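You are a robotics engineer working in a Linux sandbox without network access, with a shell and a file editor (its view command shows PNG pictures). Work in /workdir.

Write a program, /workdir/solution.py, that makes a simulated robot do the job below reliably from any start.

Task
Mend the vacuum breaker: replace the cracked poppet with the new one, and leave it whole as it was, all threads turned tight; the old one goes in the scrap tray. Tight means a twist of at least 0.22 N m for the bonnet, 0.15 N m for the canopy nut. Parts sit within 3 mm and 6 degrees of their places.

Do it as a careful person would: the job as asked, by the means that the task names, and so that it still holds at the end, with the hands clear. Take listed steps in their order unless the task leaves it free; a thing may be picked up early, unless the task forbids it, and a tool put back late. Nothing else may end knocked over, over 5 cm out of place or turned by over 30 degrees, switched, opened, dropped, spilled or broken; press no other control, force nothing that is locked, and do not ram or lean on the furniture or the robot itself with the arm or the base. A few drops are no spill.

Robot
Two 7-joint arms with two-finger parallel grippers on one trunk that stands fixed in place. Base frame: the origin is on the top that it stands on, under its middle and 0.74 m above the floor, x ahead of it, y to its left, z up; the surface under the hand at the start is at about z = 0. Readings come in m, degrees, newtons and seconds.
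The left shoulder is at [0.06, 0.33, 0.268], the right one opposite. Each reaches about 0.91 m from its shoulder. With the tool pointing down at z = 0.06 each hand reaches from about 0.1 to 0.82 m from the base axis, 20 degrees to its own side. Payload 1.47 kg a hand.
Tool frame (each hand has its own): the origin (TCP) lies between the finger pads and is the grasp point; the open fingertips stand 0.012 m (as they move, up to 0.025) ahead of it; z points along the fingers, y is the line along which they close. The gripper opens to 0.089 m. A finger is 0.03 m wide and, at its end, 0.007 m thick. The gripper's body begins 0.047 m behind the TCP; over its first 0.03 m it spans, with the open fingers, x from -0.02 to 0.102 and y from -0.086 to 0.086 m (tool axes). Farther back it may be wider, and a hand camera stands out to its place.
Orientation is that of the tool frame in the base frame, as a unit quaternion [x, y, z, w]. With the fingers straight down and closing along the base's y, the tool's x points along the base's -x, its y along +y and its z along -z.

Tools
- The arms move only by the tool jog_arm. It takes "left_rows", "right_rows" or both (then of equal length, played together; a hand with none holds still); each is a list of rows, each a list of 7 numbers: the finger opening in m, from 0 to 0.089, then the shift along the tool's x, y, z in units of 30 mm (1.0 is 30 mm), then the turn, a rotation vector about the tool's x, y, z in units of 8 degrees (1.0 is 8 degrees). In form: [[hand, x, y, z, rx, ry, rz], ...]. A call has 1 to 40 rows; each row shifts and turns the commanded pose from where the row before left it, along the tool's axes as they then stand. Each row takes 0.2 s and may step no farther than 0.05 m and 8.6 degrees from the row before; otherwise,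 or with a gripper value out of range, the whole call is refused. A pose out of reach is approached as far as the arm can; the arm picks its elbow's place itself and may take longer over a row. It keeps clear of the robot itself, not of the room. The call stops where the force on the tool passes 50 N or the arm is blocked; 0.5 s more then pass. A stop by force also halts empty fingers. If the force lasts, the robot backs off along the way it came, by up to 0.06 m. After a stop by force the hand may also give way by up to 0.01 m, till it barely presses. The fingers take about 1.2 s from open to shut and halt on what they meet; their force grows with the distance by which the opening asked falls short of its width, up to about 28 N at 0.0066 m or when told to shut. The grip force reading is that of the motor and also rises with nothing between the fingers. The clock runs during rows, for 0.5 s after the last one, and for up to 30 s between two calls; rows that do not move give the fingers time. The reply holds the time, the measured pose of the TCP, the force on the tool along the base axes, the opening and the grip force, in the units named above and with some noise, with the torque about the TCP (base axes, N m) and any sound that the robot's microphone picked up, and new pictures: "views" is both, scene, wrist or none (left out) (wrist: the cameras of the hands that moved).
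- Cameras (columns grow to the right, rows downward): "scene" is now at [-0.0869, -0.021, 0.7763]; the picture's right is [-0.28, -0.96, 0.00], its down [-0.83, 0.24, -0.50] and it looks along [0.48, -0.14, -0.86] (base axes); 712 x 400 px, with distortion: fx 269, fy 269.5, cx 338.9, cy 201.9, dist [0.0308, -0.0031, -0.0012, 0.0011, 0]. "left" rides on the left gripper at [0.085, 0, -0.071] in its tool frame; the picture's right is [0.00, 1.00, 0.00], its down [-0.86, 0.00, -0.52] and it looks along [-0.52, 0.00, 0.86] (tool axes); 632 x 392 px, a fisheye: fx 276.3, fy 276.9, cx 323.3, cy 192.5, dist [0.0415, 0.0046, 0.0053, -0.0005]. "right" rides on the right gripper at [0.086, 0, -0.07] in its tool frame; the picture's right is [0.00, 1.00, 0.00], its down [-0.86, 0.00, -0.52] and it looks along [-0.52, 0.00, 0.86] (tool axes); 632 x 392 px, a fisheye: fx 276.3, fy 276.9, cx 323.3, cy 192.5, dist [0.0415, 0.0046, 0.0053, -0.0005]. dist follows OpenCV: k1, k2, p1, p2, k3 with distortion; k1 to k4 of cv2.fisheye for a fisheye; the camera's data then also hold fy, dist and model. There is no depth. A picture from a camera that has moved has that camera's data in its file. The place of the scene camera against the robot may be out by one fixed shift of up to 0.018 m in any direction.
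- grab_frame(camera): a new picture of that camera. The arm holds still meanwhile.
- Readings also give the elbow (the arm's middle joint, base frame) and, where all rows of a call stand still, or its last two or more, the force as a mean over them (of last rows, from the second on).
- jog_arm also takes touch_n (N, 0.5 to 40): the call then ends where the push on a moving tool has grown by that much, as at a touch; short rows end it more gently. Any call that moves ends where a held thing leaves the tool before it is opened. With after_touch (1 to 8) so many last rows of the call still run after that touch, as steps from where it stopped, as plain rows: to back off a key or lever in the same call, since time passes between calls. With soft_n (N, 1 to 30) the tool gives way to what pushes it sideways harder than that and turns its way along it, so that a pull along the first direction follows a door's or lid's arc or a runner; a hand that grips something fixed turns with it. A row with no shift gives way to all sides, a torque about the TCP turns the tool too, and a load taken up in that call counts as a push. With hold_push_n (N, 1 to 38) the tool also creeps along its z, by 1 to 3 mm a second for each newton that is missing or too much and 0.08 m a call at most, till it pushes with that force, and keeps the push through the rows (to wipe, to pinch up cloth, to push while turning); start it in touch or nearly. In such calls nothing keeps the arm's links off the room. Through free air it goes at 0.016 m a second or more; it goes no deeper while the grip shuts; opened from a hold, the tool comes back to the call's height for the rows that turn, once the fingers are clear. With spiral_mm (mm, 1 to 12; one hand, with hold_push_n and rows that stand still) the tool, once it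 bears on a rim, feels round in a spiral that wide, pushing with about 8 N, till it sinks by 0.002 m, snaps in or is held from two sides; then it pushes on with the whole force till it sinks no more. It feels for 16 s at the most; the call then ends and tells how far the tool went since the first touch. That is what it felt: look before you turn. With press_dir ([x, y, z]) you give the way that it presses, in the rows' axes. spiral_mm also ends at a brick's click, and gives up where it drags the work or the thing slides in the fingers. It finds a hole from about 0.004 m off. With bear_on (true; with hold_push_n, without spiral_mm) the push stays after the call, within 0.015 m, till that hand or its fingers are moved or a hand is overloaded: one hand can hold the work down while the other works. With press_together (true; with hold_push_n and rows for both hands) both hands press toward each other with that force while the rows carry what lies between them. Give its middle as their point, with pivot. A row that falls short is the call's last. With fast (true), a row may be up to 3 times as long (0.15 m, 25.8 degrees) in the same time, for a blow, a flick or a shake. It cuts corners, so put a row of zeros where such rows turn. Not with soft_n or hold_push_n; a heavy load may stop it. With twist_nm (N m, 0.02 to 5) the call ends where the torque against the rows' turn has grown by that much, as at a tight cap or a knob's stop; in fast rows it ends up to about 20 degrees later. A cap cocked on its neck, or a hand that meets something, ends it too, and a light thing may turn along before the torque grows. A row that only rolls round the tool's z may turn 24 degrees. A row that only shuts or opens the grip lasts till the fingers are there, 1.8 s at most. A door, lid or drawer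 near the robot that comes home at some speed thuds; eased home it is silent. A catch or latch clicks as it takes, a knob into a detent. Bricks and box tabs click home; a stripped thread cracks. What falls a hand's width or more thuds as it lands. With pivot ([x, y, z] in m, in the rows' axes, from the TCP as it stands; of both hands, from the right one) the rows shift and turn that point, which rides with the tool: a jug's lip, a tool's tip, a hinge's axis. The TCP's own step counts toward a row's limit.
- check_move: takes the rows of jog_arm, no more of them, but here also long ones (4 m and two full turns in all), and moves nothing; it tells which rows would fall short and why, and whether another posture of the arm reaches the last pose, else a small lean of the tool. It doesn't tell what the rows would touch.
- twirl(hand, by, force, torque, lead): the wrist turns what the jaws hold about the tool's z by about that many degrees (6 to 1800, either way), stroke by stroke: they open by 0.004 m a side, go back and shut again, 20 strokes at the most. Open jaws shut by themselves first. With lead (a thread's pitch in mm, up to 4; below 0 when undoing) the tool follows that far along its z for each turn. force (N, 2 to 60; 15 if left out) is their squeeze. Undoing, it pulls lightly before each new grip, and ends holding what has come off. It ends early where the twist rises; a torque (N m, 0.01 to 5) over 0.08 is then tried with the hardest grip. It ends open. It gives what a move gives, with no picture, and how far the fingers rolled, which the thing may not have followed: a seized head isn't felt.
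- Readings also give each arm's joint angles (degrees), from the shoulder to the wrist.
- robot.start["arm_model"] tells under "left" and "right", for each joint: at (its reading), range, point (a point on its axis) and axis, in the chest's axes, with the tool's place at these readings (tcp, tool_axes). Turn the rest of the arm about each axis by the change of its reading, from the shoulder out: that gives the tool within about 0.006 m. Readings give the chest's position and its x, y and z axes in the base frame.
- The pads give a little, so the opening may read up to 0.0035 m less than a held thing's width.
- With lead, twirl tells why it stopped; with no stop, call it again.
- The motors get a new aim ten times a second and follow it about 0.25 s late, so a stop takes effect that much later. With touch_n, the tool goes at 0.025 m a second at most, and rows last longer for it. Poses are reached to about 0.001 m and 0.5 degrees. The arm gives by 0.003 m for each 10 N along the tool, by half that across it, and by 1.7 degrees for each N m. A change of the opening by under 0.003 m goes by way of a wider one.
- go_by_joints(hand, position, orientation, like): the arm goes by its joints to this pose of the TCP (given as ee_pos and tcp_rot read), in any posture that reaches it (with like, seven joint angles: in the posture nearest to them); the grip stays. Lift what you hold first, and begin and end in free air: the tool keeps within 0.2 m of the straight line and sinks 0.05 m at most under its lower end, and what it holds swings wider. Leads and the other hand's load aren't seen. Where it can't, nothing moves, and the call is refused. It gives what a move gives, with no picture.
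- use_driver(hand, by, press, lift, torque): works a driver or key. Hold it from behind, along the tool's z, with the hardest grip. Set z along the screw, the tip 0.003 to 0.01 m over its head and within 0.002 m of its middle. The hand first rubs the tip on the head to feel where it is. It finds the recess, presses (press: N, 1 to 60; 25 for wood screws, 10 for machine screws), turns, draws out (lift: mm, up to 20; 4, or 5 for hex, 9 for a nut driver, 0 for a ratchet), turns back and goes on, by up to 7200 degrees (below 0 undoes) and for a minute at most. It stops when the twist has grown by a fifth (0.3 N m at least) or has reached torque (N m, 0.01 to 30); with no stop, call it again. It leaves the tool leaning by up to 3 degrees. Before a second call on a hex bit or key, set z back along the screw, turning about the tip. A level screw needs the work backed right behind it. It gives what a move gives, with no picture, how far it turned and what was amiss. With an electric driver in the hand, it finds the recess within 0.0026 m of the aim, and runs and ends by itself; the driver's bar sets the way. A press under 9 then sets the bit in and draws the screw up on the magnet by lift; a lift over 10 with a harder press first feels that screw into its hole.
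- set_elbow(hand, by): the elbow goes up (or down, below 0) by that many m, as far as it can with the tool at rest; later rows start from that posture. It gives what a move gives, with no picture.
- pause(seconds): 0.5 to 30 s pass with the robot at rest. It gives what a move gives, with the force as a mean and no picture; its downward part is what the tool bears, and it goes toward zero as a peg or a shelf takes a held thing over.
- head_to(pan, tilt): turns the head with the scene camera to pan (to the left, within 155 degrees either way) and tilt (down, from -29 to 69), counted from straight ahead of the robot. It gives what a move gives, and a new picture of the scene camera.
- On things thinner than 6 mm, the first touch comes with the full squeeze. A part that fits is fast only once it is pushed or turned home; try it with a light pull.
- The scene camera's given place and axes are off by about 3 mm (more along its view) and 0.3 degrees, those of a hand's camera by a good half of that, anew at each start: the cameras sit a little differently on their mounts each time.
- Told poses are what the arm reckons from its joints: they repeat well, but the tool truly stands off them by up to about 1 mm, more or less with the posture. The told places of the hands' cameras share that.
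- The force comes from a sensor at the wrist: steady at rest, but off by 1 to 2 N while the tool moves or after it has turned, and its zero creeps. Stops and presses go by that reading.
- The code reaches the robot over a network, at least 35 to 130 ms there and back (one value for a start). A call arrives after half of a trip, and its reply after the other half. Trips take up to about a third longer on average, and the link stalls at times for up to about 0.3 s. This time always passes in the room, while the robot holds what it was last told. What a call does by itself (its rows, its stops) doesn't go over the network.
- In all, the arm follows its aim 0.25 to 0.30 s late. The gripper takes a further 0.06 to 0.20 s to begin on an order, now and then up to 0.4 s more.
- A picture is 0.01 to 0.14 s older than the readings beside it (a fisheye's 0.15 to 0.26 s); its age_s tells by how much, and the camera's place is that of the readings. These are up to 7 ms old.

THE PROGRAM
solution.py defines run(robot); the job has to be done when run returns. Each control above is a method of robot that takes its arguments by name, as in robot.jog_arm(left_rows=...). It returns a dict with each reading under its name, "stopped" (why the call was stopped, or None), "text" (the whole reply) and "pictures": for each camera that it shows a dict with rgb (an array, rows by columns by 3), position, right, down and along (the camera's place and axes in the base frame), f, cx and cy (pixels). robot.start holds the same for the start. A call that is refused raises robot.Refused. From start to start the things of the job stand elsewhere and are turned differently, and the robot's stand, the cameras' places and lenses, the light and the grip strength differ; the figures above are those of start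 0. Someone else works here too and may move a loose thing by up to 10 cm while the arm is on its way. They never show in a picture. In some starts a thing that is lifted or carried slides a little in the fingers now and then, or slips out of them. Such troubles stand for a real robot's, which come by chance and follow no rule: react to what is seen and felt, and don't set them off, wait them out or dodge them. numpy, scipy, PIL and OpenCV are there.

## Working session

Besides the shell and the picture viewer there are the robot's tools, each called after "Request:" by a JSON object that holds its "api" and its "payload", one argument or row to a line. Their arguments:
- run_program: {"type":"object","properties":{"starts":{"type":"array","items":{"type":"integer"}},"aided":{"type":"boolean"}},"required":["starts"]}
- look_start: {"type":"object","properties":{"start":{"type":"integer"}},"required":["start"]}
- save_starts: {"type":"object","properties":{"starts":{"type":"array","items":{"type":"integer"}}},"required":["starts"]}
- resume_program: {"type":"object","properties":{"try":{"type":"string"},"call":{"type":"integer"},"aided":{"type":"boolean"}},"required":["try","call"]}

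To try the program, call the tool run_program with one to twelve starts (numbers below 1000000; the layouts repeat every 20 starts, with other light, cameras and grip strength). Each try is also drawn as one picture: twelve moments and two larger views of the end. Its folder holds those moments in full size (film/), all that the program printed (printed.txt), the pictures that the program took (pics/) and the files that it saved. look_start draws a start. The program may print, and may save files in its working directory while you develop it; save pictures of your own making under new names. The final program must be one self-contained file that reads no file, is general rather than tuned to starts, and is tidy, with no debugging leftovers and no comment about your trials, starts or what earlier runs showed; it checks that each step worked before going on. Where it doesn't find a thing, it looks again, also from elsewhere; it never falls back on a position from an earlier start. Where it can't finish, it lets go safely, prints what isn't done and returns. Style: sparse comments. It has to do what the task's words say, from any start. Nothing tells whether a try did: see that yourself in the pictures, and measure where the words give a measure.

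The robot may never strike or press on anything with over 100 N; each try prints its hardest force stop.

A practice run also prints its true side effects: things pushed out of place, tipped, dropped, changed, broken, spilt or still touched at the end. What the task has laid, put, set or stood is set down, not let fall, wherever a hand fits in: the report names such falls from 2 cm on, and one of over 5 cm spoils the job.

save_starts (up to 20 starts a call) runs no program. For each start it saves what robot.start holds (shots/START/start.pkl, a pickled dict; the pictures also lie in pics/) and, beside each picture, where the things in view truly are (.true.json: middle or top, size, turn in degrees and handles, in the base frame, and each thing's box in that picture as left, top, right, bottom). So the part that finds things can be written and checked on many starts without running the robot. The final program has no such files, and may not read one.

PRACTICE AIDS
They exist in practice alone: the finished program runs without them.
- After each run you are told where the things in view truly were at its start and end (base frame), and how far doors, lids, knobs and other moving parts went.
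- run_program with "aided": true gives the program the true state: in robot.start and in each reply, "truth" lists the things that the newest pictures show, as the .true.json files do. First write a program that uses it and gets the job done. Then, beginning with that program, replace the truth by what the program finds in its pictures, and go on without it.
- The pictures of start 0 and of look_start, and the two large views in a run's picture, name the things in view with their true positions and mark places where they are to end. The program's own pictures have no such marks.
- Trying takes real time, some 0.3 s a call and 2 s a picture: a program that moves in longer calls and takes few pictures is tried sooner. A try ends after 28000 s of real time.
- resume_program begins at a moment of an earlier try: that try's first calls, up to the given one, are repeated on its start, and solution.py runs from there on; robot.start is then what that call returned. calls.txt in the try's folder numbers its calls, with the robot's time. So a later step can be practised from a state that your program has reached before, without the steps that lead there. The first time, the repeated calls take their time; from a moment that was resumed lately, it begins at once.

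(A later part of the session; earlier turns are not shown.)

```bash
cd /workdir && sed -n 251,490p src/f_hand.py; cat w_log.py w_drop.py ev4.sh
```

```text
    def sight(self, part, radius):
        """Looks for the part near its known place, and forgets that place if it is not there."""
        known = self.places.pop(part)
        view = self.bench_view() if known.foot[2] < 0.05 else self.look()
        guesses = [known] + [guess.pose for guess in scan(part, [view], disc(known.foot, radius), known.axis)]
        find = best_of(fit_resting(part, [view], pose) for pose in guesses)
        if find.score > (self.LIKELY if apart(find.pose.foot, known.foot) < 0.004 else self.SURE):
            self.places[part] = find.pose
        return self.places.get(part)

    def search_tray(self, near):
        views = []
        for _ in self.lookouts(self.rounds(near)):
            views = views[-2:] + [self.bench_view()]
            tray = self.bench.find_tray(views)
            if tray:
                return tray
        raise Trouble("the scrap tray was not found")

    def tray_stayed(self):
        before = self.tray
        self.tray = self.bench.find_tray([self.bench_view()]) or self.search_tray(before.centre)
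        return apart(self.tray.centre, before.centre) < 0.011

    def spot_is_free(self, spot, radius):
        view, points = self.bench_view(), disc(spot, radius)
        return np.sum(view.at((1 - view.tints["mat"]) * view.clear, points)) < 0.15 * len(points)

    def inspect_held(self):
        find = fit_held(self.held, self.look(), self.held_pose())
        if find.edge > 0.3:
            self.hold(self.held, find.pose)


class Handler(Finder):
    """Picks loose parts up and sets them down."""

    PITCH_RANGES = (-58, 47), (-45, 40), (-30, 30), (-10, 10)

    def aim_with(self, point, spot, roll, pitch):
        """The aim that brings a point of the tool frame to the spot; the roll counts at the spot."""
        position = spot - self.arm.rotation_of(Aim(spot, roll, pitch)).apply(point)
        return Aim(position, self.arm.roll_for(roll - self.arm.roll_for(0, spot), position), pitch)

    def skew(self, aim, pose):
        """The pitch at which the part would stand upright if it were gripped at the aim."""
        return standing_pitch(self.arm.rotation_of(aim).inv().apply(pose.axis))

    def grasp_aims(self, part, pose, yaws, pitches=()):
        """Aims with the pads as deep on the gripped drum as the rest of the part and the bench allow."""
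        _, bottom, top, _ = part.drums[1]
        tip, floor = fingertip(part.width), surface(part, pose)[:, 2].min()
        stances = [(0, -0.009), (0, 0.009)] + [(pitch, 0) for pitch in (0, -15, 15, -30, 30, -45, -58, *pitches)]
        for yaw, (pitch, aside) in product(yaws, stances):
            if lean(pose.axis) < 70:
                corner, depth = self.skew(Aim(pose.foot, self.arm.roll_for(yaw, pose.foot), pitch), pose), 0
                spot = pose.foot + pose.axis * (part.hold + 0.004 * abs(np.sin(np.radians(corner))))
            else:
                corner, depth = pitch * (lean(pose.axis) > 170), 0.01
                spot = pose.foot + pose.axis * (0.45 * bottom + 0.55 * top)
            pad = np.array([aside + 0.011 * np.clip(corner / 30, -1, 1), 0, tip - depth])
            aim = self.aim_with(pad, spot, self.arm.roll_for(yaw, spot), pitch)
            cos, sin = np.cos(np.radians(pitch)), abs(np.sin(np.radians(pitch)))
            yield self.arm.backed(aim, max(floor + 0.002 + tip * cos + 0.015 * sin - aim.position[2], 0) / cos), aside

    def grasp_options(self, part, pose):
        """Cheapest are those from which the part can be stood upright."""
        slant, lengthwise = lean(pose.axis), bearing(pose.axis) + np.array([0, 180])
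        yaws = [roll - self.arm.roll_for(0, pose.foot) for roll in self.ROLLS]
        if 30 < slant < 170:
            yaws = np.add.outer(lengthwise, [-30, -15, 15, 30]).ravel()
        aims = list(self.grasp_aims(part, pose, yaws))
        if 5 < slant < 170:
            aims += self.grasp_aims(part, pose, lengthwise, [slant, -slant] if slant < 60 else [])
        for aim, aside in aims:
            skew = self.skew(aim, pose)
            left_over = part.safe_lean(abs(skew - np.clip(skew, *self.PITCH_RANGES[0])))
            cost = (np.interp(abs(skew), [4, 5, 80], [0, 2, 4]) + np.interp(left_over, [33, 90, 130], [0, 8, 20])
                    + np.interp(aim.pitch, [-60, 0, 15, 30], [4, 0, 1, 3]) + 400 * abs(aside)
                    + 12 * abs(pose.axis @ self.arm.rotation_of(aim).apply([0, 1, 0])))
            yield Option(aim, part.width + 0.02, cost)
            yield Option(aim, part.width + 0.01, cost + 2)
        if 70 < slant < 118:
            rim, place = rim_of(part, pose)
            for aim, aside in self.grasp_aims(rim, place, lengthwise + 90):
                yield Option(aim, rim.width + 0.02, 13 + abs(aim.pitch) / 15 + 400 * abs(aside), True)

    def plan_grasp(self, part, tried):
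        """Shuns grasps that were tried before, hide the part from the camera or would put it back turned."""
        pose, heights, options = self.places[part], self.heights(part), []
        plate = self.bench.patch(self.breaker) & (heights < RIM - 0.001)
        solid = -self.bench.widen(-heights * ~plate, 0.01)
        if plate[self.bench.index(pose.foot)]:
            heights[plate & self.bench.around(pose.foot, 0.05)] = 0
        for option in self.grasp_options(part, pose):
            aim = option.aim
            ray = np.linspace(pose.foot, self.approach(aim).position + self.arm.rotation_of(aim).apply(CAMERA), 20)[3:]
            hidden = np.any(ray[:, 2] < heights[self.bench.index(ray)] - 0.01)
            repeats = sum(np.exp(-np.hypot(aim.roll - other.roll, aim.pitch - other.pitch) / 40)
                          for other in tried if apart(aim.position, other.position) < 0.02)
            turned = abs(aim.roll - self.rolls.get(part, aim.roll)) > 5
            options.append(option._replace(cost=option.cost + 3 * hidden + 6 * repeats + 0.7 * turned))
        option = self.choose(options, self.approach, heights, solid)
        if option is None:
            self.places.pop(part)
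            raise Trouble(f"the hand cannot get at the {part.name}")
        tried.append(option.aim)
        return option

    def approach(self, aim):
        """From where the fingers go in, along their own line."""
        rise = max(self.OVER_PARTS + 0.04 - aim.position[2], 0.04 if aim.position[2] < 0.1 else 0.065)
        return self.arm.backed(aim, min(rise / np.cos(np.radians(aim.pitch)), 0.1))

    def seize(self, part, option):
        """One attempt to take the part from where it was last seen."""
        known = self.places[part]
        self.arm.set_grip(option.opening)
        self.travel(self.approach(option.aim))
        seen = self.sight(part, 0.12)
        if seen is None or apart(seen.foot, known.foot) > 0.008 or seen.axis @ known.axis < 0.99:
            return False
        grasp = option.aim._replace(position=option.aim.position + seen.foot - known.foot)
        self.arm.move(raised(self.approach(grasp), 0.001))
        self.arm.move(grasp, 0.005, touch_n=4)
        pose = self.places[part] = self.sight(part, 0.012) or seen
        if apart(pose.foot, seen.foot) < 0.005 and self.arm.miss(grasp) < 0.004:
            shape, pose = rim_of(part, pose) if option.by_rim else (part, pose)
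            self.places.pop(part)
            self.handled.add(part)
            self.arm.set_grip(0)
            if self.grips(shape):
                self.found[part].clear()
                self.hold(shape, pose)
                self.arm.move(self.approach(grasp), 0.015)
                self.check_grip()
                return True
            self.arm.set_grip(option.opening)
        self.arm.move(self.approach(grasp), 0.02)
        return False

    def pick(self, part):
        """Takes the part straight from above, after standing it on a better spot if need be."""
        tried = []
        for _ in range(8):
            shape = self.held
            if shape is part and abs(standing_pitch(self.in_hand.axis)) < 5:
                return
            if shape:
                self.park(regrip=True)
                self.places.pop(shape)
            if part not in self.places:
                self.search(part, self.arm.position)
            self.unwind()
            if self.mounted(part):
                return
            if self.seize(part, self.plan_grasp(part, tried)):
                self.unwind()
        raise Trouble(f"the {part.name} could not be picked up")

    def upright_at(self, foot):
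        return self.aim_with(self.in_hand.foot, foot, 0, standing_pitch(self.in_hand.axis))

    def over(self, aim):
        return raised(aim, self.OVER_PARTS + 0.015)

    def placing_aim(self, spot, pitch, best_roll=0):
        """An aim at which the held part, or else a fingertip, just meets the surface at the spot."""
        aims = [self.aim_with(self.in_hand.foot, spot, roll, pitch) for roll in self.ROLLS]
        points = aims[0].position + self.arm.rotation_of(aims[0]).apply(self.moving_points(self.held.width))
        rise = spot[2] + 0.001 - points[:, 2].min()
        options = [Option(raised(aim, rise), self.held.width + 0.012, abs(abs(aim.roll) - best_roll) / 150)
                   for aim in aims]
        option = self.choose(options, self.over, self.heights())
        return option and option.aim

    def lower(self, goal, slow=0.012):
        """Goes down to the goal and a little on, slowly at the end; tells how far above the goal it touched."""
        near = raised(goal, min(slow, self.arm.aim.position[2] - goal.position[2]))
        aims = self.arm.line(self.arm.aim, near, 0.005) + self.arm.line(near, raised(goal, -0.011), 0.002)
        self.arm.jog(self.arm.rows(aims), touch_n=3)
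        self.arm.rest()
        self.check_grip()
        return self.arm.position[2] - goal.position[2]

    def set_down(self, aim, floor):
        if self.lower(aim) > 0.009:
            self.arm.move(self.over(aim))
            self.inspect_held()
            return False
        self.rolls[self.held] = aim.roll
        self.release(Pose(self.held_pose().foot * FLAT + floor * UP, UP))
        self.arm.move(self.over(aim), 0.02)
        return True

    def release(self, pose, gap=0.012):
        self.arm.set_grip(self.held.width + gap)
        self.places[self.held], self.held = pose, None

    def free_spots(self, part, ample):
        """Roomy spots near the breaker, best first."""
        cells = self.bench.cells
        room = self.bench.distance(self.heights() > 0) - part.radius
        worth = (4 * np.minimum(room, ample) + np.minimum(self.off_robot, 0.2)
                 - 3 * np.maximum(self.stretch - 0.62, 0) - 0.3 * apart(cells, self.breaker))
        worth[(room < 0.012) | (self.stretch > 0.67) | (cells[..., 0] > self.breaker[0] + 0.02)] = -np.inf
        for _ in range(15):
            if np.isfinite(worth.max()):
                spot = self.bench.best(worth)
                worth[self.bench.around(spot, 0.045)] = -np.inf
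                yield spot

    def park(self, regrip=False):
        """Sets the held part on a free spot of the bench, as near to upright as the hand can tip it."""
        part, standing = self.held, standing_pitch(self.in_hand.axis)
        leans = [part.safe_lean(abs(standing - np.clip(standing, *limits))) for limits in self.PITCH_RANGES]
        spots = list(self.free_spots(part, 0.07 if regrip else 0.035))
        if regrip:
            spots.sort(key=lambda spot: self.placing_aim(spot, self.PITCH_RANGES[0][0]) is None)
        for angle, spot in product(dict.fromkeys(leans), spots):
            aim = self.placing_aim(spot, standing - np.copysign(angle, standing), 95 if angle else 0)
            if aim:
                self.travel(self.over(aim))
                if self.spot_is_free(spot, part.radius + 0.008) and self.set_down(aim, 0):
                    return
        raise Trouble(f"there is no free spot for the {part.name}")

    def scrap(self):
        """Stands the held part in the tray."""
        for _ in range(5):
            aim = self.placing_aim(self.tray.centre + TRAY_FLOOR * UP, standing_pitch(self.in_hand.axis))
            if aim is None:
                break
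            self.travel(self.over(aim))
            if self.tray_stayed() and self.set_down(aim, TRAY_FLOOR):
                return
        raise Trouble(f"the {self.held.name} could not be set into the tray")


# ---------------- development wrapper ----------------
import pickle, sys, traceback, time
from PIL import Image
np.set_printoptions(precision=4, suppress=True, linewidth=200)
NAMES = {'canopy nut': 'nut', 'canopy': 'can', 'bonnet': 'bon', 'cracked poppet': 'old', 'new poppet': 'new', 'scrap tray': 'tray', 'vacuum breaker': 'x'}
LIMIT = 1900
def merit(f): return f.score
T0 = time.time()
class Halt(Exception): pass
def log(*a):
    with open('log.txt', 'a') as f: print(*a, file=f)
def stack():
    f = sys._getframe(); out = []; part = None
    while f:
        n = f.f_code.co_name
        if n == 'run': break
        if n not in ('stack', 'call', 'jog', 'work', 'persist', 'remove', 'install', '<genexpr>', '<lambda>', '<listcomp>', 'inner'): out.append(n)
        p = f.f_locals.get('part')
        if part is None and isinstance(p, Part): part = p
        f = f.f_back
    return out[::-1], part
class Proxy:
    def __init__(s, robot):
        s.robot = robot; s.start = robot.start; s.Refused = robot.Refused; s.n = 0; s.truth = {}; s.job = None; s.checks = 0; s.note(robot.start)
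    def note(s, r):
        out = ''
        for t in r.get('truth') or []:
            if t['name'] in NAMES:
                if s.truth.get(t['name']) != t: out += f" {NAMES[t['name']]}:{t['centre']},{t['yaw']:.0f},{t['tilt']}"
                s.truth[t['name']] = t
        return out
    def __getattr__(s, name):
        def call(**kw):
            r = getattr(s.robot, name)(**kw); s.n += 1
            st, part = stack()
            if s.job and s.job.held: part = s.job.held
            if s.n > 2500 or r.get('time_s', 0) > LIMIT or time.time() - T0 > 6000: raise Halt('watchdog')
            if name == 'check_move':
                if 'every row' not in r['text']: log(s.n, '   check', r['text'][:260].replace('\n', ' '))
                return r
            r0 = r
            if 'right_rows' in kw or kw.get('hand') == 'right': r = {k.replace('right_', 'left_'): v for k, v in r.items() if not k.startswith('left_')}; st = ['RIGHT'] + st
            if 'left_ee_pos' in r:
                ex = [l for l in r['text'].split('\n') if not l.startswith(('left', 'right', 'chest', 'head', 'time_s', 'stop'))]
                log(s.n, r['time_s'], NAMES[part.name] if part else '-', '.'.join(st), r['left_ee_pos'], 'q7', [round(q) for q in r['left_joint angles']], 'E', r['left_elbow'], 'F', r.get('left_mean force', r['left_force']), 'Tz', r['left_torque'][2], 'o', r['left_opening'], s.note(r), ('STOP ' + r['stopped'][:150]) if r['stopped'] else '', str(ex)[:300] if ex else '')
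            for cam, pic in (r.get('pictures') or {}).items():
                tag = [x for x in st if x not in ('look', 'rest')]
                f = f"v{s.n:03d}_{NAMES[part.name] if part else 'x'}_{'-'.join(tag[-2:])}"
                Image.fromarray(pic['rgb']).save(f + '.png'); j = s.job
                pickle.dump({'pic': {k: v for k, v in pic.items() if k != 'rgb'}, 'truth': r.get('truth'), 'r': {k: v for k, v in r.items() if k != 'pictures'}, 'shift': j.camera_error[0], 'offset': j.camera_error[1], 'breaker': j.breaker,
                             'held': j.held and (j.held.name, tuple(j.in_hand)), 'places': {p.name: tuple(v) for p, v in j.places.items()}}, open(f + '.pkl', 'wb'))
            return r0
        return call
_init = Rover.__init__
def init(self, robot):
    _init(self, robot); robot.job = self
Rover.__init__ = init
def traced(owner, name, show):
    old = getattr(owner, name) if owner else globals()[name]
    def inner(*a, **k):
        t = time.process_time(); out = old(*a, **k); log('   #', name, show(out, *a, *k.values()), 'cpu %.1f' % (time.process_time() - t)); return out
    setattr(owner, name, inner) if owner else globals().__setitem__(name, inner)
def err(part, pose):
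    t = PROXY[0].truth.get(part.name)
    if pose is None: return f'{part.name} NONE truth {t and (t["centre"], t["tilt"])}'
    mid = pose.foot + pose.axis * part.height / 2
    return f'{part.name} mid {mid} lean {lean(pose.axis):.0f}' + (f' err {((mid - t["centre"]) * 1e3).round(1)} tilt {t["tilt"]}' if t else '')
def fnd(part, f): return err(part, f.pose if f else None) + (' s%.2f c%.2f e%.2f' % (f.score, 0, f.edge) if f else '')
PROXY = []; LAST = []
_refine = refine
def refine(*a, **k):
    f = _refine(*a, **k); LAST.append(f); return f
def top(n=3):
    out = ' '.join('(%.2f c%.2f e%.2f %s l%.0f)' % (f.score, f.score / (f.edge + 1e-9) - 0.15, f.edge, f.pose.foot.round(3), lean(f.pose.axis)) for f in sorted(LAST, key=merit)[::-1][:n]); LAST.clear(); return out
traced(Finder, 'sight', lambda o, s, p, r: err(p, o) + ' ' + top(1))
traced(Finder, 'bench_fits', lambda o, s, p, v, r, c=0: ('close ' if c else '') + fnd(p, max(o, key=merit, default=None)) + ' ' + top(1))
traced(None, 'perched_fits', lambda o, p, v, r: fnd(p, max(o, key=merit, default=None)) + ' ' + top(0))
traced(Finder, 'spot_is_free', lambda o, s, p, r: (o, p))
traced(Bench, 'find_tray', lambda o, *a: (o, PROXY[0].truth.get('scrap tray', {}).get('centre')))
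traced(None, 'fit_held', lambda o, p, v, q: fnd(p, o) + f' moved {((o.pose.foot - q.foot) * 1e3).round(1)}' + top(0))
traced(None, 'fit_on_axis', lambda o, p, v, q: fnd(p, o) + top(0))
traced(None, 'calibrate', lambda o, *a: (o, top(1)))
traced(Repair, 'feel_axis', lambda o, s, p: (s.camera_error[1] * 1e3, s.breaker))
traced(Handler, 'lower', lambda o, *a: round(o * 1e3, 1))
traced(Bench, 'chart', lambda o, s, *a: np.save('heights.npy', s.heights))
_print = print
def print(*a, **k):
    _print(*a, **k)
    if 'file' not in k: log('   !', *a)
_run = run
def run(robot):
    p = Proxy(robot); PROXY.append(p)
    try: _run(p)
    except Exception:
        print(traceback.format_exc()[-100:]); log(traceback.format_exc())
        after(p)
def after(p): pass
traced(Handler, 'plan_grasp', lambda o, *a: o and (o.aim.position, round(o.aim.roll), o.aim.pitch, round(o.opening, 3), round(o.cost, 1), o.by_rim))
traced(Handler, 'placing_aim', lambda o, s, p, q, r=0: (p, round(q), o and (round(o.roll), round(o.pitch))))
traced(Arm, 'reset_posture', lambda o, s: s.reading['left_joint angles'])
LIMIT = 1500
RNG = np.random.default_rng()
def let_fall(job):
    arm = job.arm; part = job.held
    arm.grip = min(arm.opening + 0.03, WIDE); arm.rest(); arm.rest(8)
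    log('   ! DROPPED', part.name, PROXY[0].truth.get(part.name, {}).get('centre'), PROXY[0].truth.get(part.name, {}).get('tilt'))
def topple(job, home, radius=0.07, height=(0.065, 0.09)):
    part = job.held; arm = job.arm
    room = job.bench.distance(job.heights() > 0)
    for k in range(2500):
        spot = home + np.append(RNG.uniform(-radius, radius, 2) * (1 + k / 700), RNG.uniform(*height))
        if room[job.bench.index(spot)] < part.radius + 0.004: continue
        aim = job.aim_with(job.in_hand.foot, spot, RNG.uniform(-150, 150), 58)
        if job.choose([Option(aim, 0.05)], job.over, job.heights()): break
    else: raise Halt('no spot')
    job.travel(job.over(aim)); arm.move(aim, 0.02)
    let_fall(job); job.held = None
    arm.move(job.over(aim), 0.02)
def work_a(self):
    self.locate(WHOLE); self.survey(NEW); self.feel_axis(NUT)
    part = PART
    if part is NEW: self.release(self.on_axis(NUT.seat)); self.arm.move(raised(self.arm.aim, 0.04))
    else:
        for p in (NUT, CANOPY, BONNET):
            self.persist(self.remove, p)
            if p is part: break
    home = self.places[part].foot
    def upset(part):
        for k in range(6):
            if part not in self.places: self.search(part, self.arm.position)
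            o = lean(self.places[part].axis) < 5 and self.choose([o for o in self.grasp_options(part, self.places[part]) if o.aim.pitch == -45], self.approach, self.heights(part))
            if not o: self.pick(part); self.park(True)
            elif self.seize(part, o): return topple(self, home)
    for i in range(8):
        self.persist(upset, part)
        t = self.arm.reading['time_s']
        try: self.persist(lambda part: self.held and self.park() or self.pick(part), part)
        except Trouble as e: print('FAILED', i, e); break
        log('   ! RECOVERED', i, round(self.arm.reading['time_s'] - t), PROXY[0].truth[part.name]['tilt'])
        try: self.park(True)
        except Trouble as e: print(e)
        if self.arm.reading['time_s'] > 750: break
    self.leave()
if MODE == 'a': Repair.work = work_a
if MODE == 'b':
    DONE = set()
    _take_off, _seize = Repair.take_off, Handler.seize
    def fumble(job, tilt, rise):
        arm = job.arm; part = job.held; start = arm.aim
        d = RNG.uniform(0, 2 * np.pi); a = RNG.uniform(0, tilt); n = int(a / 7) + 1
        rows = [[0.0, 0, 0, 0, float(np.cos(d) * a / n / 8), float(np.sin(d) * a / n / 8), 0]] * n
        arm.move(start._replace(position=start.position + np.append(RNG.normal(0, 0.002, 2), rise)))
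        arm.jog(rows); let_fall(job)
        arm.jog([[float(arm.grip), 0, 0, 0, -r[4], -r[5], 0] for r in rows]); arm.move(raised(start, 0.06), 0.01); arm.set_grip(0); job.check_grip()
    def take_off(self, part):
        _take_off(self, part)
        if ('t', part) not in DONE:
            DONE.add(('t', part))
            if RNG.random() < P_TOP: fumble(self, 8, 0)
    def seize(self, part, option):
        ok = _seize(self, part, option)
        if ok and ('s', part) not in DONE and NEW in self.handled:
            DONE.add(('s', part))
            if RNG.random() < P_BENCH: fumble(self, 30, -0.01)
        return ok
    Repair.take_off, Handler.seize = take_off, seize
def work_c(self):
    self.locate(WHOLE); self.survey(NEW); self.feel_axis(NUT)
    part = PART; arm = self.arm
    if part is None: part = (NUT, BONNET, NEW)[int(abs(self.robot.start['left_ee_pos'][0]) * 1e4) % 3]
    if part is NEW: self.release(self.on_axis(NUT.seat)); self.arm.move(raised(self.arm.aim, 0.04))
    else:
        for p in (NUT, CANOPY, BONNET):
            self.persist(self.remove, p)
            if p is part: break
    self.persist(self.pick, part)
    for i in range(12):
        def carry(part):
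            if not self.held: self.pick(part)
            spot = next(self.free_spots(part, 0.05))
            self.travel(self.aim_with(self.in_hand.foot, spot + RNG.uniform(0.06, 0.12) * UP, RNG.uniform(-60, 60), 0))
        self.persist(carry, part)
        d = RNG.uniform(0, 2 * np.pi); a = RNG.uniform(20, 32); n = int(a / 7) + 1
        rows = [[0.0, 0, 0, 0, float(np.cos(d) * a / n / 8), float(np.sin(d) * a / n / 8), 0]] * n
        arm.jog(rows); let_fall(self); self.held = None; arm.level()
        t = self.arm.reading['time_s']
        try: self.persist(lambda part: self.held and self.park() or self.pick(part), part)
        except Trouble as e: print('FAILED', i, e); break
        self.look()
        log('   ! RECOVERED', i, round(self.arm.reading['time_s'] - t), PROXY[0].truth[part.name]['tilt'])
        if self.arm.reading['time_s'] > 800: break
    self.leave()
if MODE == 'c': Repair.work = work_c
if MODE == 'd':
    LIMIT = 2600
    DONE = set()
    _travel = Rover.travel
    def travel(self, goal):
        st, _ = stack(); part = self.held; arm = self.arm
        kind = [s for s in st if s in ('park', 'scrap', 'insert')]
        if part and kind and 'pick' not in st and (kind[0], part) not in DONE:
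            DONE.add((kind[0], part))
            if RNG.random() < P_SLIP:
                way = self.route(goal); way = way[:RNG.integers(1, len(way) + 1)]
                arm.jog(arm.rows(way))
                for k in range(20):
                    aim = arm.aim._replace(position=arm.aim.position + np.append(RNG.normal(0, 0.025, 2), 0))
                    aim = max(self.route(aim), key=lambda a: a.position[2] - 0.2 * apart(a.position, aim.position))
                    if arm.can_follow(self.route(aim)): arm.jog(arm.rows(self.route(aim))); break
                d = RNG.uniform(0, 2 * np.pi); a = RNG.uniform(5, 30); n = int(a / 7) + 1
                if apart(arm.position, self.breaker) < 0.13 and arm.position[2] < 0.17: a = min(a, 8)
                rows = [[0.0, 0, 0, 0, float(np.cos(d) * a / n / 8), float(np.sin(d) * a / n / 8), 0]] * n
                arm.jog(rows); let_fall(self)
                arm.jog([[0.0, 0, 0, 0, -r[4], -r[5], 0] for r in rows]); arm.grip = 0; arm.rest(6); self.check_grip()
        _travel(self, goal)
    Rover.travel = travel
#!/bin/bash
# compact digest: finds as lean/true tilt, grasps as pitch, placings as pitch
for d in "$@"; do echo "== $d"; python3 - $d <<'P'
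import sys,re
out=''
for l in open(sys.argv[1]+'/log.txt'):
    l=l.strip().replace('np.float64','').replace('np.int64','')
    num=lambda s:[float(x) for x in re.findall(r'-?\d+\.?\d*(?:e-?\d+)?',s)]
    if l.startswith('! DROPPED'): out+='\nDROP'+l[l.index('['):].replace(' ','')+' '
    elif l.startswith('! RECOV'): out+='OK %ds t%d '%tuple(num(l)[1:])
    elif l.startswith('!'): out+='!'+l[2:].replace('Trying again: ','').replace('the ','')[:60]+' '
    elif l.startswith('# bench_fits') and 'NONE' not in l:
        m=re.search(r'lean (\d+)(?: err \[([^]]*)\] tilt (\d+))? s(\S+)',l); e=max(map(abs,num(m[2] or '0')))
        out+=('C' if 'close' in l else 'F')+f'{m[1]}/{m[3]}:{m[4][1:]}'+(f'~{e:.0f}mm' if e>3 else '')+' '
    elif l.startswith('# perched'): out+='top:'+re.search(r' s(\S+)',l)[1][1:]+' '
    elif l.startswith('# plan_grasp None'): out+='gNONE '
    elif l.startswith('# plan_grasp'): n=num(l); out+=f'g{n[4]:.0f}({n[6]:.0f})'+('rim' if 'True' in l else '')+' '
    elif l.startswith('# lower'): out+='v '
    elif l.startswith('# sight') and 'NONE' in l: out+='unseen '
    elif l.startswith('# reset_posture'): out+='RESET '
print(out)
P
done
```

```bash
cd /workdir && (cat src/*.py w_log.py; echo "MODE='d'; P_SLIP=0.5"; cat w_drop.py) > solution.py && python3 -c "import solution" && ls -d */ | tr '\n' ' ' && ls runs 2>/dev/null | tail -3; df -h /workdir | tail -1
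```

```text
pics/ runs/ shots/ src/ src_032/ src_right/ start0/ 033_start7
033_start8
034_start3
/dev/vda        252G  8.2G   73G  11% /
```

Request:
{"api": "run_program", "payload": {
  "starts": [0,1,2,3,4,5,6,7,8,21],
  "aided": true
}}

```text
start 0: the program ran to its end; ended at 1407 s after 707 calls; force stops 0; side effects: vb nut on the floor; picture: runs/035_start0/film.png
truly, at the start (base frame, m): new poppet middle [0.144, -0.197, 0.029], turned 83.0 degrees; canopy middle [0.42, -0.173, 0.14], turned -90.0 degrees; canopy nut middle [0.42, -0.173, 0.167], turned -90.0 degrees; scrap top [0.307, -0.138, 0.004], turned 58.0 degrees; handle flange middle [0.265, -0.008, 0.019], turned -90.0 degrees; blue cartridge middle [0.345, -0.008, 0.025], turned -90.0 degrees; faucet handle middle [0.425, -0.008, 0.017], turned -90.0 degrees; bonnet nut middle [0.345, 0.067, 0.011], turned -90.0 degrees; scrap tray middle [0.307, -0.138, 0.014], turned 58.0 degrees; seat seal middle [0.265, 0.067, 0.005], turned -90.0 degrees; red button middle [0.425, 0.067, 0.008], turned -90.0 degrees; spout cap middle [0.5, 0.062, 0.01], turned -90.0 degrees; swivel spout middle [0.285, 0.24, 0.053], turned 0.0 degrees
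truly, at the end (base frame, m): canopy middle [0.42, -0.173, 0.14], turned -159.0 degrees; bonnet middle [0.42, -0.173, 0.139], turned -96.0 degrees; canopy nut middle [-0.286, -0.537, -0.732], turned -50.0 degrees; cracked poppet middle [0.31, -0.137, 0.033], turned -4.0 degrees; scrap top [0.307, -0.138, 0.004], turned 58.0 degrees; handle flange middle [0.265, -0.008, 0.019], turned -90.0 degrees; blue cartridge middle [0.345, -0.008, 0.025], turned -90.0 degrees; seat seal middle [0.265, 0.067, 0.005], turned -90.0 degrees; bonnet nut middle [0.345, 0.067, 0.011], turned -90.0 degrees; scrap tray middle [0.307, -0.138, 0.014], turned 58.0 degrees; faucet handle middle [0.425, -0.008, 0.017], turned -90.0 degrees; red button middle [0.425, 0.067, 0.008], turned -90.0 degrees; swivel spout middle [0.285, 0.24, 0.053], turned 0.0 degrees; spout cap middle [0.5, 0.062, 0.01], turned -90.0 degrees; spout rest middle [0.285, 0.277, 0.025], turned -90.0 degrees
Trying again: the canopy nut is not in the fingers.
Trying again: the canopy is not in the fingers.
Trying again: the cracked poppet is not in the fingers.
Trying again: the canopy is not in the fingers.
Trying again: the canopy nut is not in the fingers.
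Trying again: the canopy nut was not found.
Trying again: the canopy nut was not found.
Trying again: the canopy nut was not found.
Stopped: the canopy nut was not found. Not done: fit the canopy nut; check on the cracked poppet

start 1: the program ran to its end; ended at 2191 s after 1012 calls; force stops 0; side effects: none; picture: runs/035_start1/film.png
truly, at the start (base frame, m): new poppet middle [0.23, -0.234, 0.029], turned -163.0 degrees; canopy middle [0.42, -0.073, 0.14], turned -90.0 degrees; bonnet middle [0.42, -0.073, 0.139], turned -90.0 degrees; canopy nut middle [0.42, -0.073, 0.167], turned -90.0 degrees; scrap top [0.25, -0.053, 0.004], turned -175.0 degrees; faucet handle middle [0.425, 0.092, 0.017], turned -90.0 degrees; blue cartridge middle [0.345, 0.092, 0.025], turned -90.0 degrees; spout cap middle [0.5, 0.162, 0.01], turned -90.0 degrees; red button middle [0.425, 0.167, 0.008], turned -90.0 degrees; bonnet nut middle [0.345, 0.167, 0.011], turned -90.0 degrees; scrap tray middle [0.25, -0.053, 0.014], turned -175.0 degrees; leaflet middle [0.619, -0.184, 0.133], turned -84.0 degrees; handle flange middle [0.265, 0.092, 0.019], turned -90.0 degrees; seat seal middle [0.265, 0.167, 0.005], turned -90.0 degrees
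truly, at the end (base frame, m): canopy middle [0.42, -0.073, 0.14], turned -92.0 degrees; bonnet middle [0.42, -0.073, 0.139], turned 119.0 degrees; canopy nut middle [0.42, -0.073, 0.167], turned -90.0 degrees; cracked poppet middle [0.25, -0.049, 0.033], turned 106.0 degrees; scrap top [0.249, -0.05, 0.004], turned -176.0 degrees; scrap tray middle [0.249, -0.05, 0.014], turned -176.0 degrees; handle flange middle [0.265, 0.092, 0.019], turned -90.0 degrees; blue cartridge middle [0.345, 0.092, 0.025], turned -90.0 degrees; faucet handle middle [0.425, 0.092, 0.017], turned -90.0 degrees; seat seal middle [0.265, 0.167, 0.005], turned -90.0 degrees; bonnet nut middle [0.345, 0.167, 0.011], turned -90.0 degrees; red button middle [0.425, 0.167, 0.008], turned -90.0 degrees; spout cap middle [0.5, 0.162, 0.01], turned -90.0 degrees; leaflet middle [0.62, -0.184, 0.133], turned -84.0 degrees
Trying again: the canopy nut is not in the fingers.
Trying again: the bonnet is not in the fingers.
Trying again: the cracked poppet is not in the fingers.
Trying again: the cracked poppet is not in the fingers.
Trying again: the cracked poppet is not in the fingers.
Trying again: the bonnet is not in the fingers.
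Trying again: the arm fell short.
The vacuum breaker is mended.

start 2: the program ran to its end; ended at 837 s after 440 calls; force stops 0; side effects: none; picture: runs/035_start2/film.png
truly, at the start (base frame, m): new poppet middle [0.206, -0.2, 0.029], turned 27.0 degrees; canopy middle [0.37, -0.073, 0.14], turned -90.0 degrees; canopy nut middle [0.37, -0.073, 0.167], turned -90.0 degrees; scrap top [0.23, -0.023, 0.004], turned -90.0 degrees; faucet handle middle [0.375, 0.092, 0.017], turned -90.0 degrees; leaflet middle [0.572, -0.248, 0.133], turned -86.0 degrees; blue cartridge middle [0.295, 0.092, 0.025], turned -90.0 degrees; red button middle [0.375, 0.167, 0.008], turned -90.0 degrees; spout cap middle [0.45, 0.162, 0.01], turned -90.0 degrees; bonnet nut middle [0.295, 0.167, 0.011], turned -90.0 degrees; handle flange middle [0.215, 0.092, 0.019], turned -90.0 degrees; scrap tray middle [0.23, -0.023, 0.014], turned -90.0 degrees; seat seal middle [0.215, 0.167, 0.005], turned -90.0 degrees
truly, at the end (base frame, m): canopy middle [0.37, -0.073, 0.14], turned -139.0 degrees; bonnet middle [0.37, -0.073, 0.139], turned -118.0 degrees; canopy nut middle [0.37, -0.073, 0.167], turned 92.0 degrees; cracked poppet middle [0.23, -0.025, 0.033], turned -102.0 degrees; scrap top [0.23, -0.024, 0.004], turned -90.0 degrees; scrap tray middle [0.23, -0.024, 0.014], turned -90.0 degrees; handle flange middle [0.215, 0.092, 0.019], turned -90.0 degrees; blue cartridge middle [0.295, 0.092, 0.025], turned -90.0 degrees; faucet handle middle [0.375, 0.092, 0.017], turned -90.0 degrees; bonnet nut middle [0.295, 0.167, 0.011], turned -90.0 degrees; seat seal middle [0.215, 0.167, 0.005], turned -90.0 degrees; red button middle [0.375, 0.167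, 0.008], turned -90.0 degrees; spout cap middle [0.45, 0.162, 0.01], turned -90.0 degrees; swivel spout middle [0.235, 0.34, 0.053], turned 0.0 degrees
Trying again: the canopy is not in the fingers.
Trying again: the canopy nut is not in the fingers.
The vacuum breaker is mended.

start 3: the program ran to its end; ended at 2542 s after 1198 calls; force stops 0; side effects: none; picture: runs/035_start3/film.png
truly, at the start (base frame, m): new poppet middle [0.203, -0.125, 0.029], turned -178.0 degrees; canopy middle [0.37, -0.073, 0.14], turned -90.0 degrees; bonnet middle [0.37, -0.073, 0.139], turned -90.0 degrees; canopy nut middle [0.37, -0.073, 0.167], turned -90.0 degrees; scrap top [0.255, -0.014, 0.004], turned 70.0 degrees; faucet handle middle [0.375, 0.092, 0.017], turned -90.0 degrees; blue cartridge middle [0.295, 0.092, 0.025], turned -90.0 degrees; red button middle [0.375, 0.167, 0.008], turned -90.0 degrees; spout cap middle [0.45, 0.162, 0.01], turned -90.0 degrees; leaflet middle [0.571, -0.172, 0.133], turned -98.0 degrees; bonnet nut middle [0.295, 0.167, 0.011], turned -90.0 degrees; scrap tray middle [0.255, -0.014, 0.014], turned 70.0 degrees; handle flange middle [0.215, 0.092, 0.019], turned -90.0 degrees; seat seal middle [0.215, 0.167, 0.005], turned -90.0 degrees; swivel spout middle [0.235, 0.34, 0.053], turned 0.0 degrees; leaflet middle [0.591, 0.367, 0.133], turned -90.0 degrees
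truly, at the end (base frame, m): canopy middle [0.37, -0.073, 0.14], turned -91.0 degrees; bonnet middle [0.37, -0.073, 0.139], turned -27.0 degrees; canopy nut middle [0.37, -0.073, 0.167], turned -71.0 degrees; cracked poppet middle [0.255, -0.012, 0.033], turned -163.0 degrees; scrap top [0.256, -0.01, 0.004], turned 68.0 degrees; scrap tray middle [0.256, -0.01, 0.014], turned 68.0 degrees; handle flange middle [0.215, 0.092, 0.019], turned -90.0 degrees; blue cartridge middle [0.295, 0.092, 0.025], turned -90.0 degrees; faucet handle middle [0.375, 0.092, 0.017], turned -90.0 degrees; bonnet nut middle [0.295, 0.167, 0.011], turned -90.0 degrees; seat seal middle [0.215, 0.167, 0.005], turned -90.0 degrees; red button middle [0.375, 0.167, 0.008], turned -90.0 degrees; spout cap middle [0.45, 0.162, 0.01], turned -90.0 degrees; leaflet middle [0.571, -0.172, 0.133], turned -98.0 degrees; swivel spout middle [0.235, 0.34, 0.053], turned 0.0 degrees
Trying again: the cracked poppet is not in the fingers.
Trying again: the new poppet does not sit home.
Trying again: the bonnet is not in the fingers.
Trying again: the canopy nut is not in the fingers.
Trying again: the canopy nut is not in the fingers.
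The vacuum breaker is mended.

start 4: the program ran to its end; ended at 595 s after 280 calls; force stops 0; side effects: none; picture: runs/035_start4/film.png
truly, at the start (base frame, m): new poppet middle [0.438, -0.078, 0.029], turned -21.0 degrees; canopy middle [0.37, -0.073, 0.14], turned -90.0 degrees; bonnet middle [0.37, -0.073, 0.139], turned -90.0 degrees; canopy nut middle [0.37, -0.073, 0.167], turned -90.0 degrees; scrap top [0.216, -0.042, 0.004], turned 151.0 degrees; faucet handle middle [0.375, 0.092, 0.017], turned -90.0 degrees; blue cartridge middle [0.295, 0.092, 0.025], turned -90.0 degrees; red button middle [0.375, 0.167, 0.008], turned -90.0 degrees; spout cap middle [0.45, 0.162, 0.01], turned -90.0 degrees; bonnet nut middle [0.295, 0.167, 0.011], turned -90.0 degrees; leaflet middle [0.591, -0.263, 0.133], turned -87.0 degrees; handle flange middle [0.215, 0.092, 0.019], turned -90.0 degrees; seat seal middle [0.215, 0.167, 0.005], turned -90.0 degrees; scrap tray middle [0.216, -0.042, 0.014], turned 151.0 degrees; swivel spout middle [0.235, 0.34, 0.053], turned 0.0 degrees
truly, at the end (base frame, m): new poppet middle [0.438, -0.078, 0.029], turned -21.0 degrees; canopy middle [0.37, -0.073, 0.14], turned -90.0 degrees; bonnet middle [0.37, -0.073, 0.139], turned -90.0 degrees; canopy nut middle [0.522, -0.045, 0.015], turned -89.0 degrees; scrap top [0.216, -0.042, 0.004], turned 151.0 degrees; scrap tray middle [0.216, -0.042, 0.014], turned 151.0 degrees; leaflet middle [0.604, -0.273, 0.133], turned -90.0 degrees; faucet handle middle [0.375, 0.092, 0.017], turned -90.0 degrees; blue cartridge middle [0.293, 0.106, 0.025], turned -75.0 degrees; handle flange middle [0.215, 0.092, 0.019], turned -90.0 degrees; bonnet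 nut middle [0.295, 0.167, 0.011], turned -90.0 degrees; red button middle [0.375, 0.167, 0.008], turned -90.0 degrees; spout cap middle [0.45, 0.162, 0.01], turned -90.0 degrees; seat seal middle [0.215, 0.167, 0.005], turned -90.0 degrees
Trying again: the canopy nut is not in the fingers.
is * part.height / 2
           ^^^^^^^^^
AttributeError: 'NoneType' object has no attribute 'foot'

start 5: the program ran to its end; ended at 2601 s after 1370 calls; force stops 0; side effects: none; picture: runs/035_start5/film.png
truly, at the start (base frame, m): new poppet middle [0.157, -0.196, 0.029], turned -112.0 degrees; canopy middle [0.32, -0.073, 0.14], turned -90.0 degrees; bonnet middle [0.32, -0.073, 0.139], turned -90.0 degrees; canopy nut middle [0.32, -0.073, 0.167], turned -90.0 degrees; scrap top [0.169, -0.069, 0.004], turned -179.0 degrees; leaflet middle [0.526, -0.227, 0.133], turned -91.0 degrees; faucet handle middle [0.325, 0.092, 0.017], turned -90.0 degrees; spout cap middle [0.4, 0.162, 0.01], turned -90.0 degrees; red button middle [0.325, 0.167, 0.008], turned -90.0 degrees; blue cartridge middle [0.245, 0.092, 0.025], turned -90.0 degrees
truly, at the end (base frame, m): new poppet middle [0.157, -0.196, 0.029], turned -112.0 degrees; canopy middle [0.403, -0.206, 0.019], turned -167.0 degrees; bonnet middle [0.32, -0.073, 0.139], turned -90.0 degrees; canopy nut middle [0.28, 0.034, 0.008], turned 6.0 degrees; scrap top [0.169, -0.069, 0.004], turned -179.0 degrees; leaflet middle [0.54, -0.228, 0.133], turned -93.0 degrees; scrap tray middle [0.169, -0.069, 0.014], turned -179.0 degrees; faucet handle middle [0.325, 0.092, 0.017], turned -90.0 degrees; blue cartridge middle [0.245, 0.092, 0.025], turned -90.0 degrees; spout cap middle [0.4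, 0.162, 0.01], turned -90.0 degrees; red button middle [0.325, 0.167, 0.008], turned -90.0 degrees; handle flange middle [0.165, 0.092, 0.019], turned -90.0 degrees; bonnet nut middle [0.245, 0.167, 0.011], turned -90.0 degrees
Trying again: the canopy nut is not in the fingers.
Trying again: the canopy is not in the fingers.
Trying again: the canopy was not found.
Trying again: the canopy was not found.
Trying again: the canopy was not found.
                                                   ^^^^^^^^^^^^^^^^^^^^^^
<run_path>.Halt: watchdog

start 6: the program ran to its end; ended at 760 s after 490 calls; force stops 0; side effects: none; picture: runs/035_start6/film.png
truly, at the start (base frame, m): new poppet middle [0.198, -0.185, 0.029], turned -113.0 degrees; canopy middle [0.37, -0.073, 0.14], turned -90.0 degrees; canopy nut middle [0.37, -0.073, 0.167], turned -90.0 degrees; scrap top [0.242, -0.029, 0.004], turned -80.0 degrees; leaflet middle [0.577, -0.251, 0.133], turned -88.0 degrees; faucet handle middle [0.375, 0.092, 0.017], turned -90.0 degrees; blue cartridge middle [0.295, 0.092, 0.025], turned -90.0 degrees; handle flange middle [0.215, 0.092, 0.019], turned -90.0 degrees; scrap tray middle [0.242, -0.029, 0.014], turned -80.0 degrees; bonnet nut middle [0.295, 0.167, 0.011], turned -90.0 degrees; red button middle [0.375, 0.167, 0.008], turned -90.0 degrees; seat seal middle [0.215, 0.167, 0.005], turned -90.0 degrees; spout cap middle [0.45, 0.162, 0.01], turned -90.0 degrees
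truly, at the end (base frame, m): new poppet middle [0.198, -0.185, 0.029], turned -113.0 degrees; canopy middle [0.371, -0.073, 0.14], turned -88.0 degrees; bonnet middle [0.37, -0.073, 0.139], turned -90.0 degrees; canopy nut middle [0.051, 0.16, 0.015], turned -154.0 degrees; scrap top [0.234, -0.011, 0.004], turned -72.0 degrees; scrap tray middle [0.234, -0.011, 0.014], turned -72.0 degrees; leaflet middle [0.577, -0.251, 0.133], turned -88.0 degrees; faucet handle middle [0.375, 0.092, 0.017], turned -90.0 degrees; blue cartridge middle [0.295, 0.092, 0.025], turned -90.0 degrees; handle flange middle [0.215, 0.092, 0.019], turned -90.0 degrees; bonnet nut middle [0.295, 0.167, 0.011], turned -90.0 degrees; red button middle [0.375, 0.167, 0.008], turned -90.0 degrees; spout cap middle [0.45, 0.162, 0.01], turned -90.0 degrees; seat seal middle [0.215, 0.167, 0.005], turned -90.0 degrees
Trying again: the canopy nut is not in the fingers.
Trying again: the canopy nut could not be picked up.
Trying again: the canopy nut is not in the fingers.
is * part.height / 2
           ^^^^^^^^^
AttributeError: 'NoneType' object has no attribute 'foot'

start 7: the program ran to its end; ended at 2601 s after 1468 calls; force stops 0; side effects: none; picture: runs/035_start7/film.png
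truly, at the start (base frame, m): new poppet middle [0.245, -0.295, 0.029], turned -170.0 degrees; canopy middle [0.42, -0.173, 0.14], turned -90.0 degrees; canopy nut middle [0.42, -0.173, 0.167], turned -90.0 degrees; scrap top [0.28, -0.123, 0.004], turned -90.0 degrees; faucet handle middle [0.425, -0.008, 0.017], turned -90.0 degrees; blue cartridge middle [0.345, -0.008, 0.025], turned -90.0 degrees; bonnet nut middle [0.345, 0.067, 0.011], turned -90.0 degrees; red button middle [0.425, 0.067, 0.008], turned -90.0 degrees; handle flange middle [0.265, -0.008, 0.019], turned -90.0 degrees; spout cap middle [0.5, 0.062, 0.01], turned -90.0 degrees; seat seal middle [0.265, 0.067, 0.005], turned -90.0 degrees; scrap tray middle [0.28, -0.123, 0.014], turned -90.0 degrees; leaflet middle [0.638, -0.274, 0.133], turned -92.0 degrees; swivel spout middle [0.285, 0.24, 0.053], turned 0.0 degrees
truly, at the end (base frame, m): new poppet middle [0.245, -0.295, 0.029], turned -170.0 degrees; canopy middle [0.339, -0.171, 0.019], turned -80.0 degrees; bonnet middle [0.42, -0.173, 0.139], turned -90.0 degrees; canopy nut middle [0.325, -0.231, 0.008], turned 132.0 degrees; scrap top [0.25, -0.119, 0.004], turned -92.0 degrees; scrap tray middle [0.25, -0.119, 0.014], turned -92.0 degrees; blue cartridge middle [0.345, -0.008, 0.025], turned -90.0 degrees; handle flange middle [0.265, -0.008, 0.019], turned -90.0 degrees; faucet handle middle [0.425, -0.008, 0.017], turned -90.0 degrees; bonnet nut middle [0.345, 0.067, 0.011], turned -90.0 degrees; seat seal middle [0.265, 0.067, 0.005], turned -90.0 degrees; red button middle [0.425, 0.067, 0.008], turned -90.0 degrees; spout cap middle [0.5, 0.062, 0.01], turned -90.0 degrees; leaflet middle [0.638, -0.274, 0.133],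 turned -92.0 degrees; swivel spout middle [0.285, 0.24, 0.053], turned 0.0 degrees
Trying again: the canopy is not in the fingers.
Trying again: the canopy was not found.
Trying again: the canopy was not found.
Trying again: the canopy was not found.
                                                   ^^^^^^^^^^^^^^^^^^^^^^
<run_path>.Halt: watchdog

start 8: the program ran to its end; ended at 1245 s after 756 calls; force stops 0; side effects: none; picture: runs/035_start8/film.png
truly, at the start (base frame, m): new poppet middle [0.17, -0.28, 0.029], turned -40.0 degrees; canopy middle [0.37, -0.173, 0.14], turned -90.0 degrees; canopy nut middle [0.37, -0.173, 0.167], turned -90.0 degrees; scrap top [0.23, -0.123, 0.004], turned -90.0 degrees; blue cartridge middle [0.295, -0.008, 0.025], turned -90.0 degrees; faucet handle middle [0.375, -0.008, 0.017], turned -90.0 degrees; handle flange middle [0.215, -0.008, 0.019], turned -90.0 degrees; bonnet nut middle [0.295, 0.067, 0.011], turned -90.0 degrees; scrap tray middle [0.23, -0.123, 0.014], turned -90.0 degrees; red button middle [0.375, 0.067, 0.008], turned -90.0 degrees; seat seal middle [0.215, 0.067, 0.005], turned -90.0 degrees; spout cap middle [0.45, 0.062, 0.01], turned -90.0 degrees; swivel spout middle [0.235, 0.24, 0.053], turned 0.0 degrees
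truly, at the end (base frame, m): new poppet middle [0.136, -0.317, 0.015], turned -39.0 degrees; canopy middle [0.105, -0.151, 0.019], turned -116.0 degrees; bonnet middle [0.33, -0.066, 0.034], turned 33.0 degrees; canopy nut middle [0.276, -0.231, 0.008], turned 143.0 degrees; cracked poppet middle [0.229, -0.125, 0.033], turned 55.0 degrees; scrap top [0.229, -0.124, 0.004], turned -90.0 degrees; leaflet middle [0.59, -0.26, 0.133], turned -87.0 degrees; faucet handle middle [0.375, -0.008, 0.017], turned -90.0 degrees; scrap tray middle [0.229, -0.124, 0.014], turned -90.0 degrees; blue cartridge middle [0.295, -0.008, 0.025], turned -90.0 degrees; handle flange middle [0.215, -0.008, 0.019], turned -90.0 degrees; red button middle [0.375, 0.067, 0.008], turned -90.0 degrees; bonnet nut middle [0.295, 0.067, 0.011], turned -90.0 degrees; spout cap middle [0.45, 0.062, 0.01], turned -90.0 degrees; seat seal middle [0.215, 0.067, 0.005], turned -90.0 degrees
Trying again: the cracked poppet is not in the fingers.
Trying again: the new poppet is not in the fingers.
Trying again: the hand cannot get at the new poppet.
Trying again: the new poppet was not found.
Trying again: the hand cannot get at the new poppet.
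Stopped: the hand cannot get at the new poppet. Not done: fit the new poppet; fit the bonnet; fit the canopy; fit the canopy nut; check on the cracked poppet

start 21: the program ran to its end; ended at 1081 s after 592 calls; force stops 0; side effects: none; picture: runs/035_start21/film.png
truly, at the start (base frame, m): new poppet middle [0.23, -0.234, 0.029], turned -163.0 degrees; canopy middle [0.42, -0.073, 0.14], turned -90.0 degrees; canopy nut middle [0.42, -0.073, 0.167], turned -90.0 degrees; scrap top [0.25, -0.053, 0.004], turned -175.0 degrees; faucet handle middle [0.425, 0.092, 0.017], turned -90.0 degrees; blue cartridge middle [0.345, 0.092, 0.025], turned -90.0 degrees; handle flange middle [0.265, 0.092, 0.019], turned -90.0 degrees; bonnet nut middle [0.345, 0.167, 0.011], turned -90.0 degrees; red button middle [0.425, 0.167, 0.008], turned -90.0 degrees; spout cap middle [0.5, 0.162, 0.01], turned -90.0 degrees; scrap tray middle [0.25, -0.053, 0.014], turned -175.0 degrees; seat seal middle [0.265, 0.167, 0.005], turned -90.0 degrees; leaflet middle [0.619, -0.184, 0.133], turned -84.0 degrees; swivel spout middle [0.285, 0.34, 0.053], turned 0.0 degrees
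truly, at the end (base frame, m): canopy middle [0.421, -0.074, 0.14], turned -148.0 degrees; bonnet middle [0.42, -0.073, 0.139], turned -124.0 degrees; canopy nut middle [0.42, -0.073, 0.167], turned 88.0 degrees; cracked poppet middle [0.25, -0.055, 0.033], turned -102.0 degrees; scrap top [0.25, -0.053, 0.004], turned -175.0 degrees; scrap tray middle [0.25, -0.053, 0.014], turned -175.0 degrees; handle flange middle [0.265, 0.092, 0.019], turned -90.0 degrees; blue cartridge middle [0.345, 0.092, 0.025], turned -90.0 degrees; faucet handle middle [0.425, 0.092, 0.017], turned -90.0 degrees; seat seal middle [0.265, 0.167, 0.005], turned -90.0 degrees; bonnet nut middle [0.345, 0.167, 0.011], turned -90.0 degrees; red button middle [0.425, 0.167, 0.008], turned -90.0 degrees; spout cap middle [0.5, 0.162, 0.01], turned -90.0 degrees; leaflet middle [0.619, -0.184, 0.133], turned -84.0 degrees
Trying again: the canopy is not in the fingers.
Trying again: the canopy is not in the fingers.
Trying again: the canopy nut is not in the fingers.
Trying again: the canopy nut is not in the fingers.
The vacuum breaker is mended.
```

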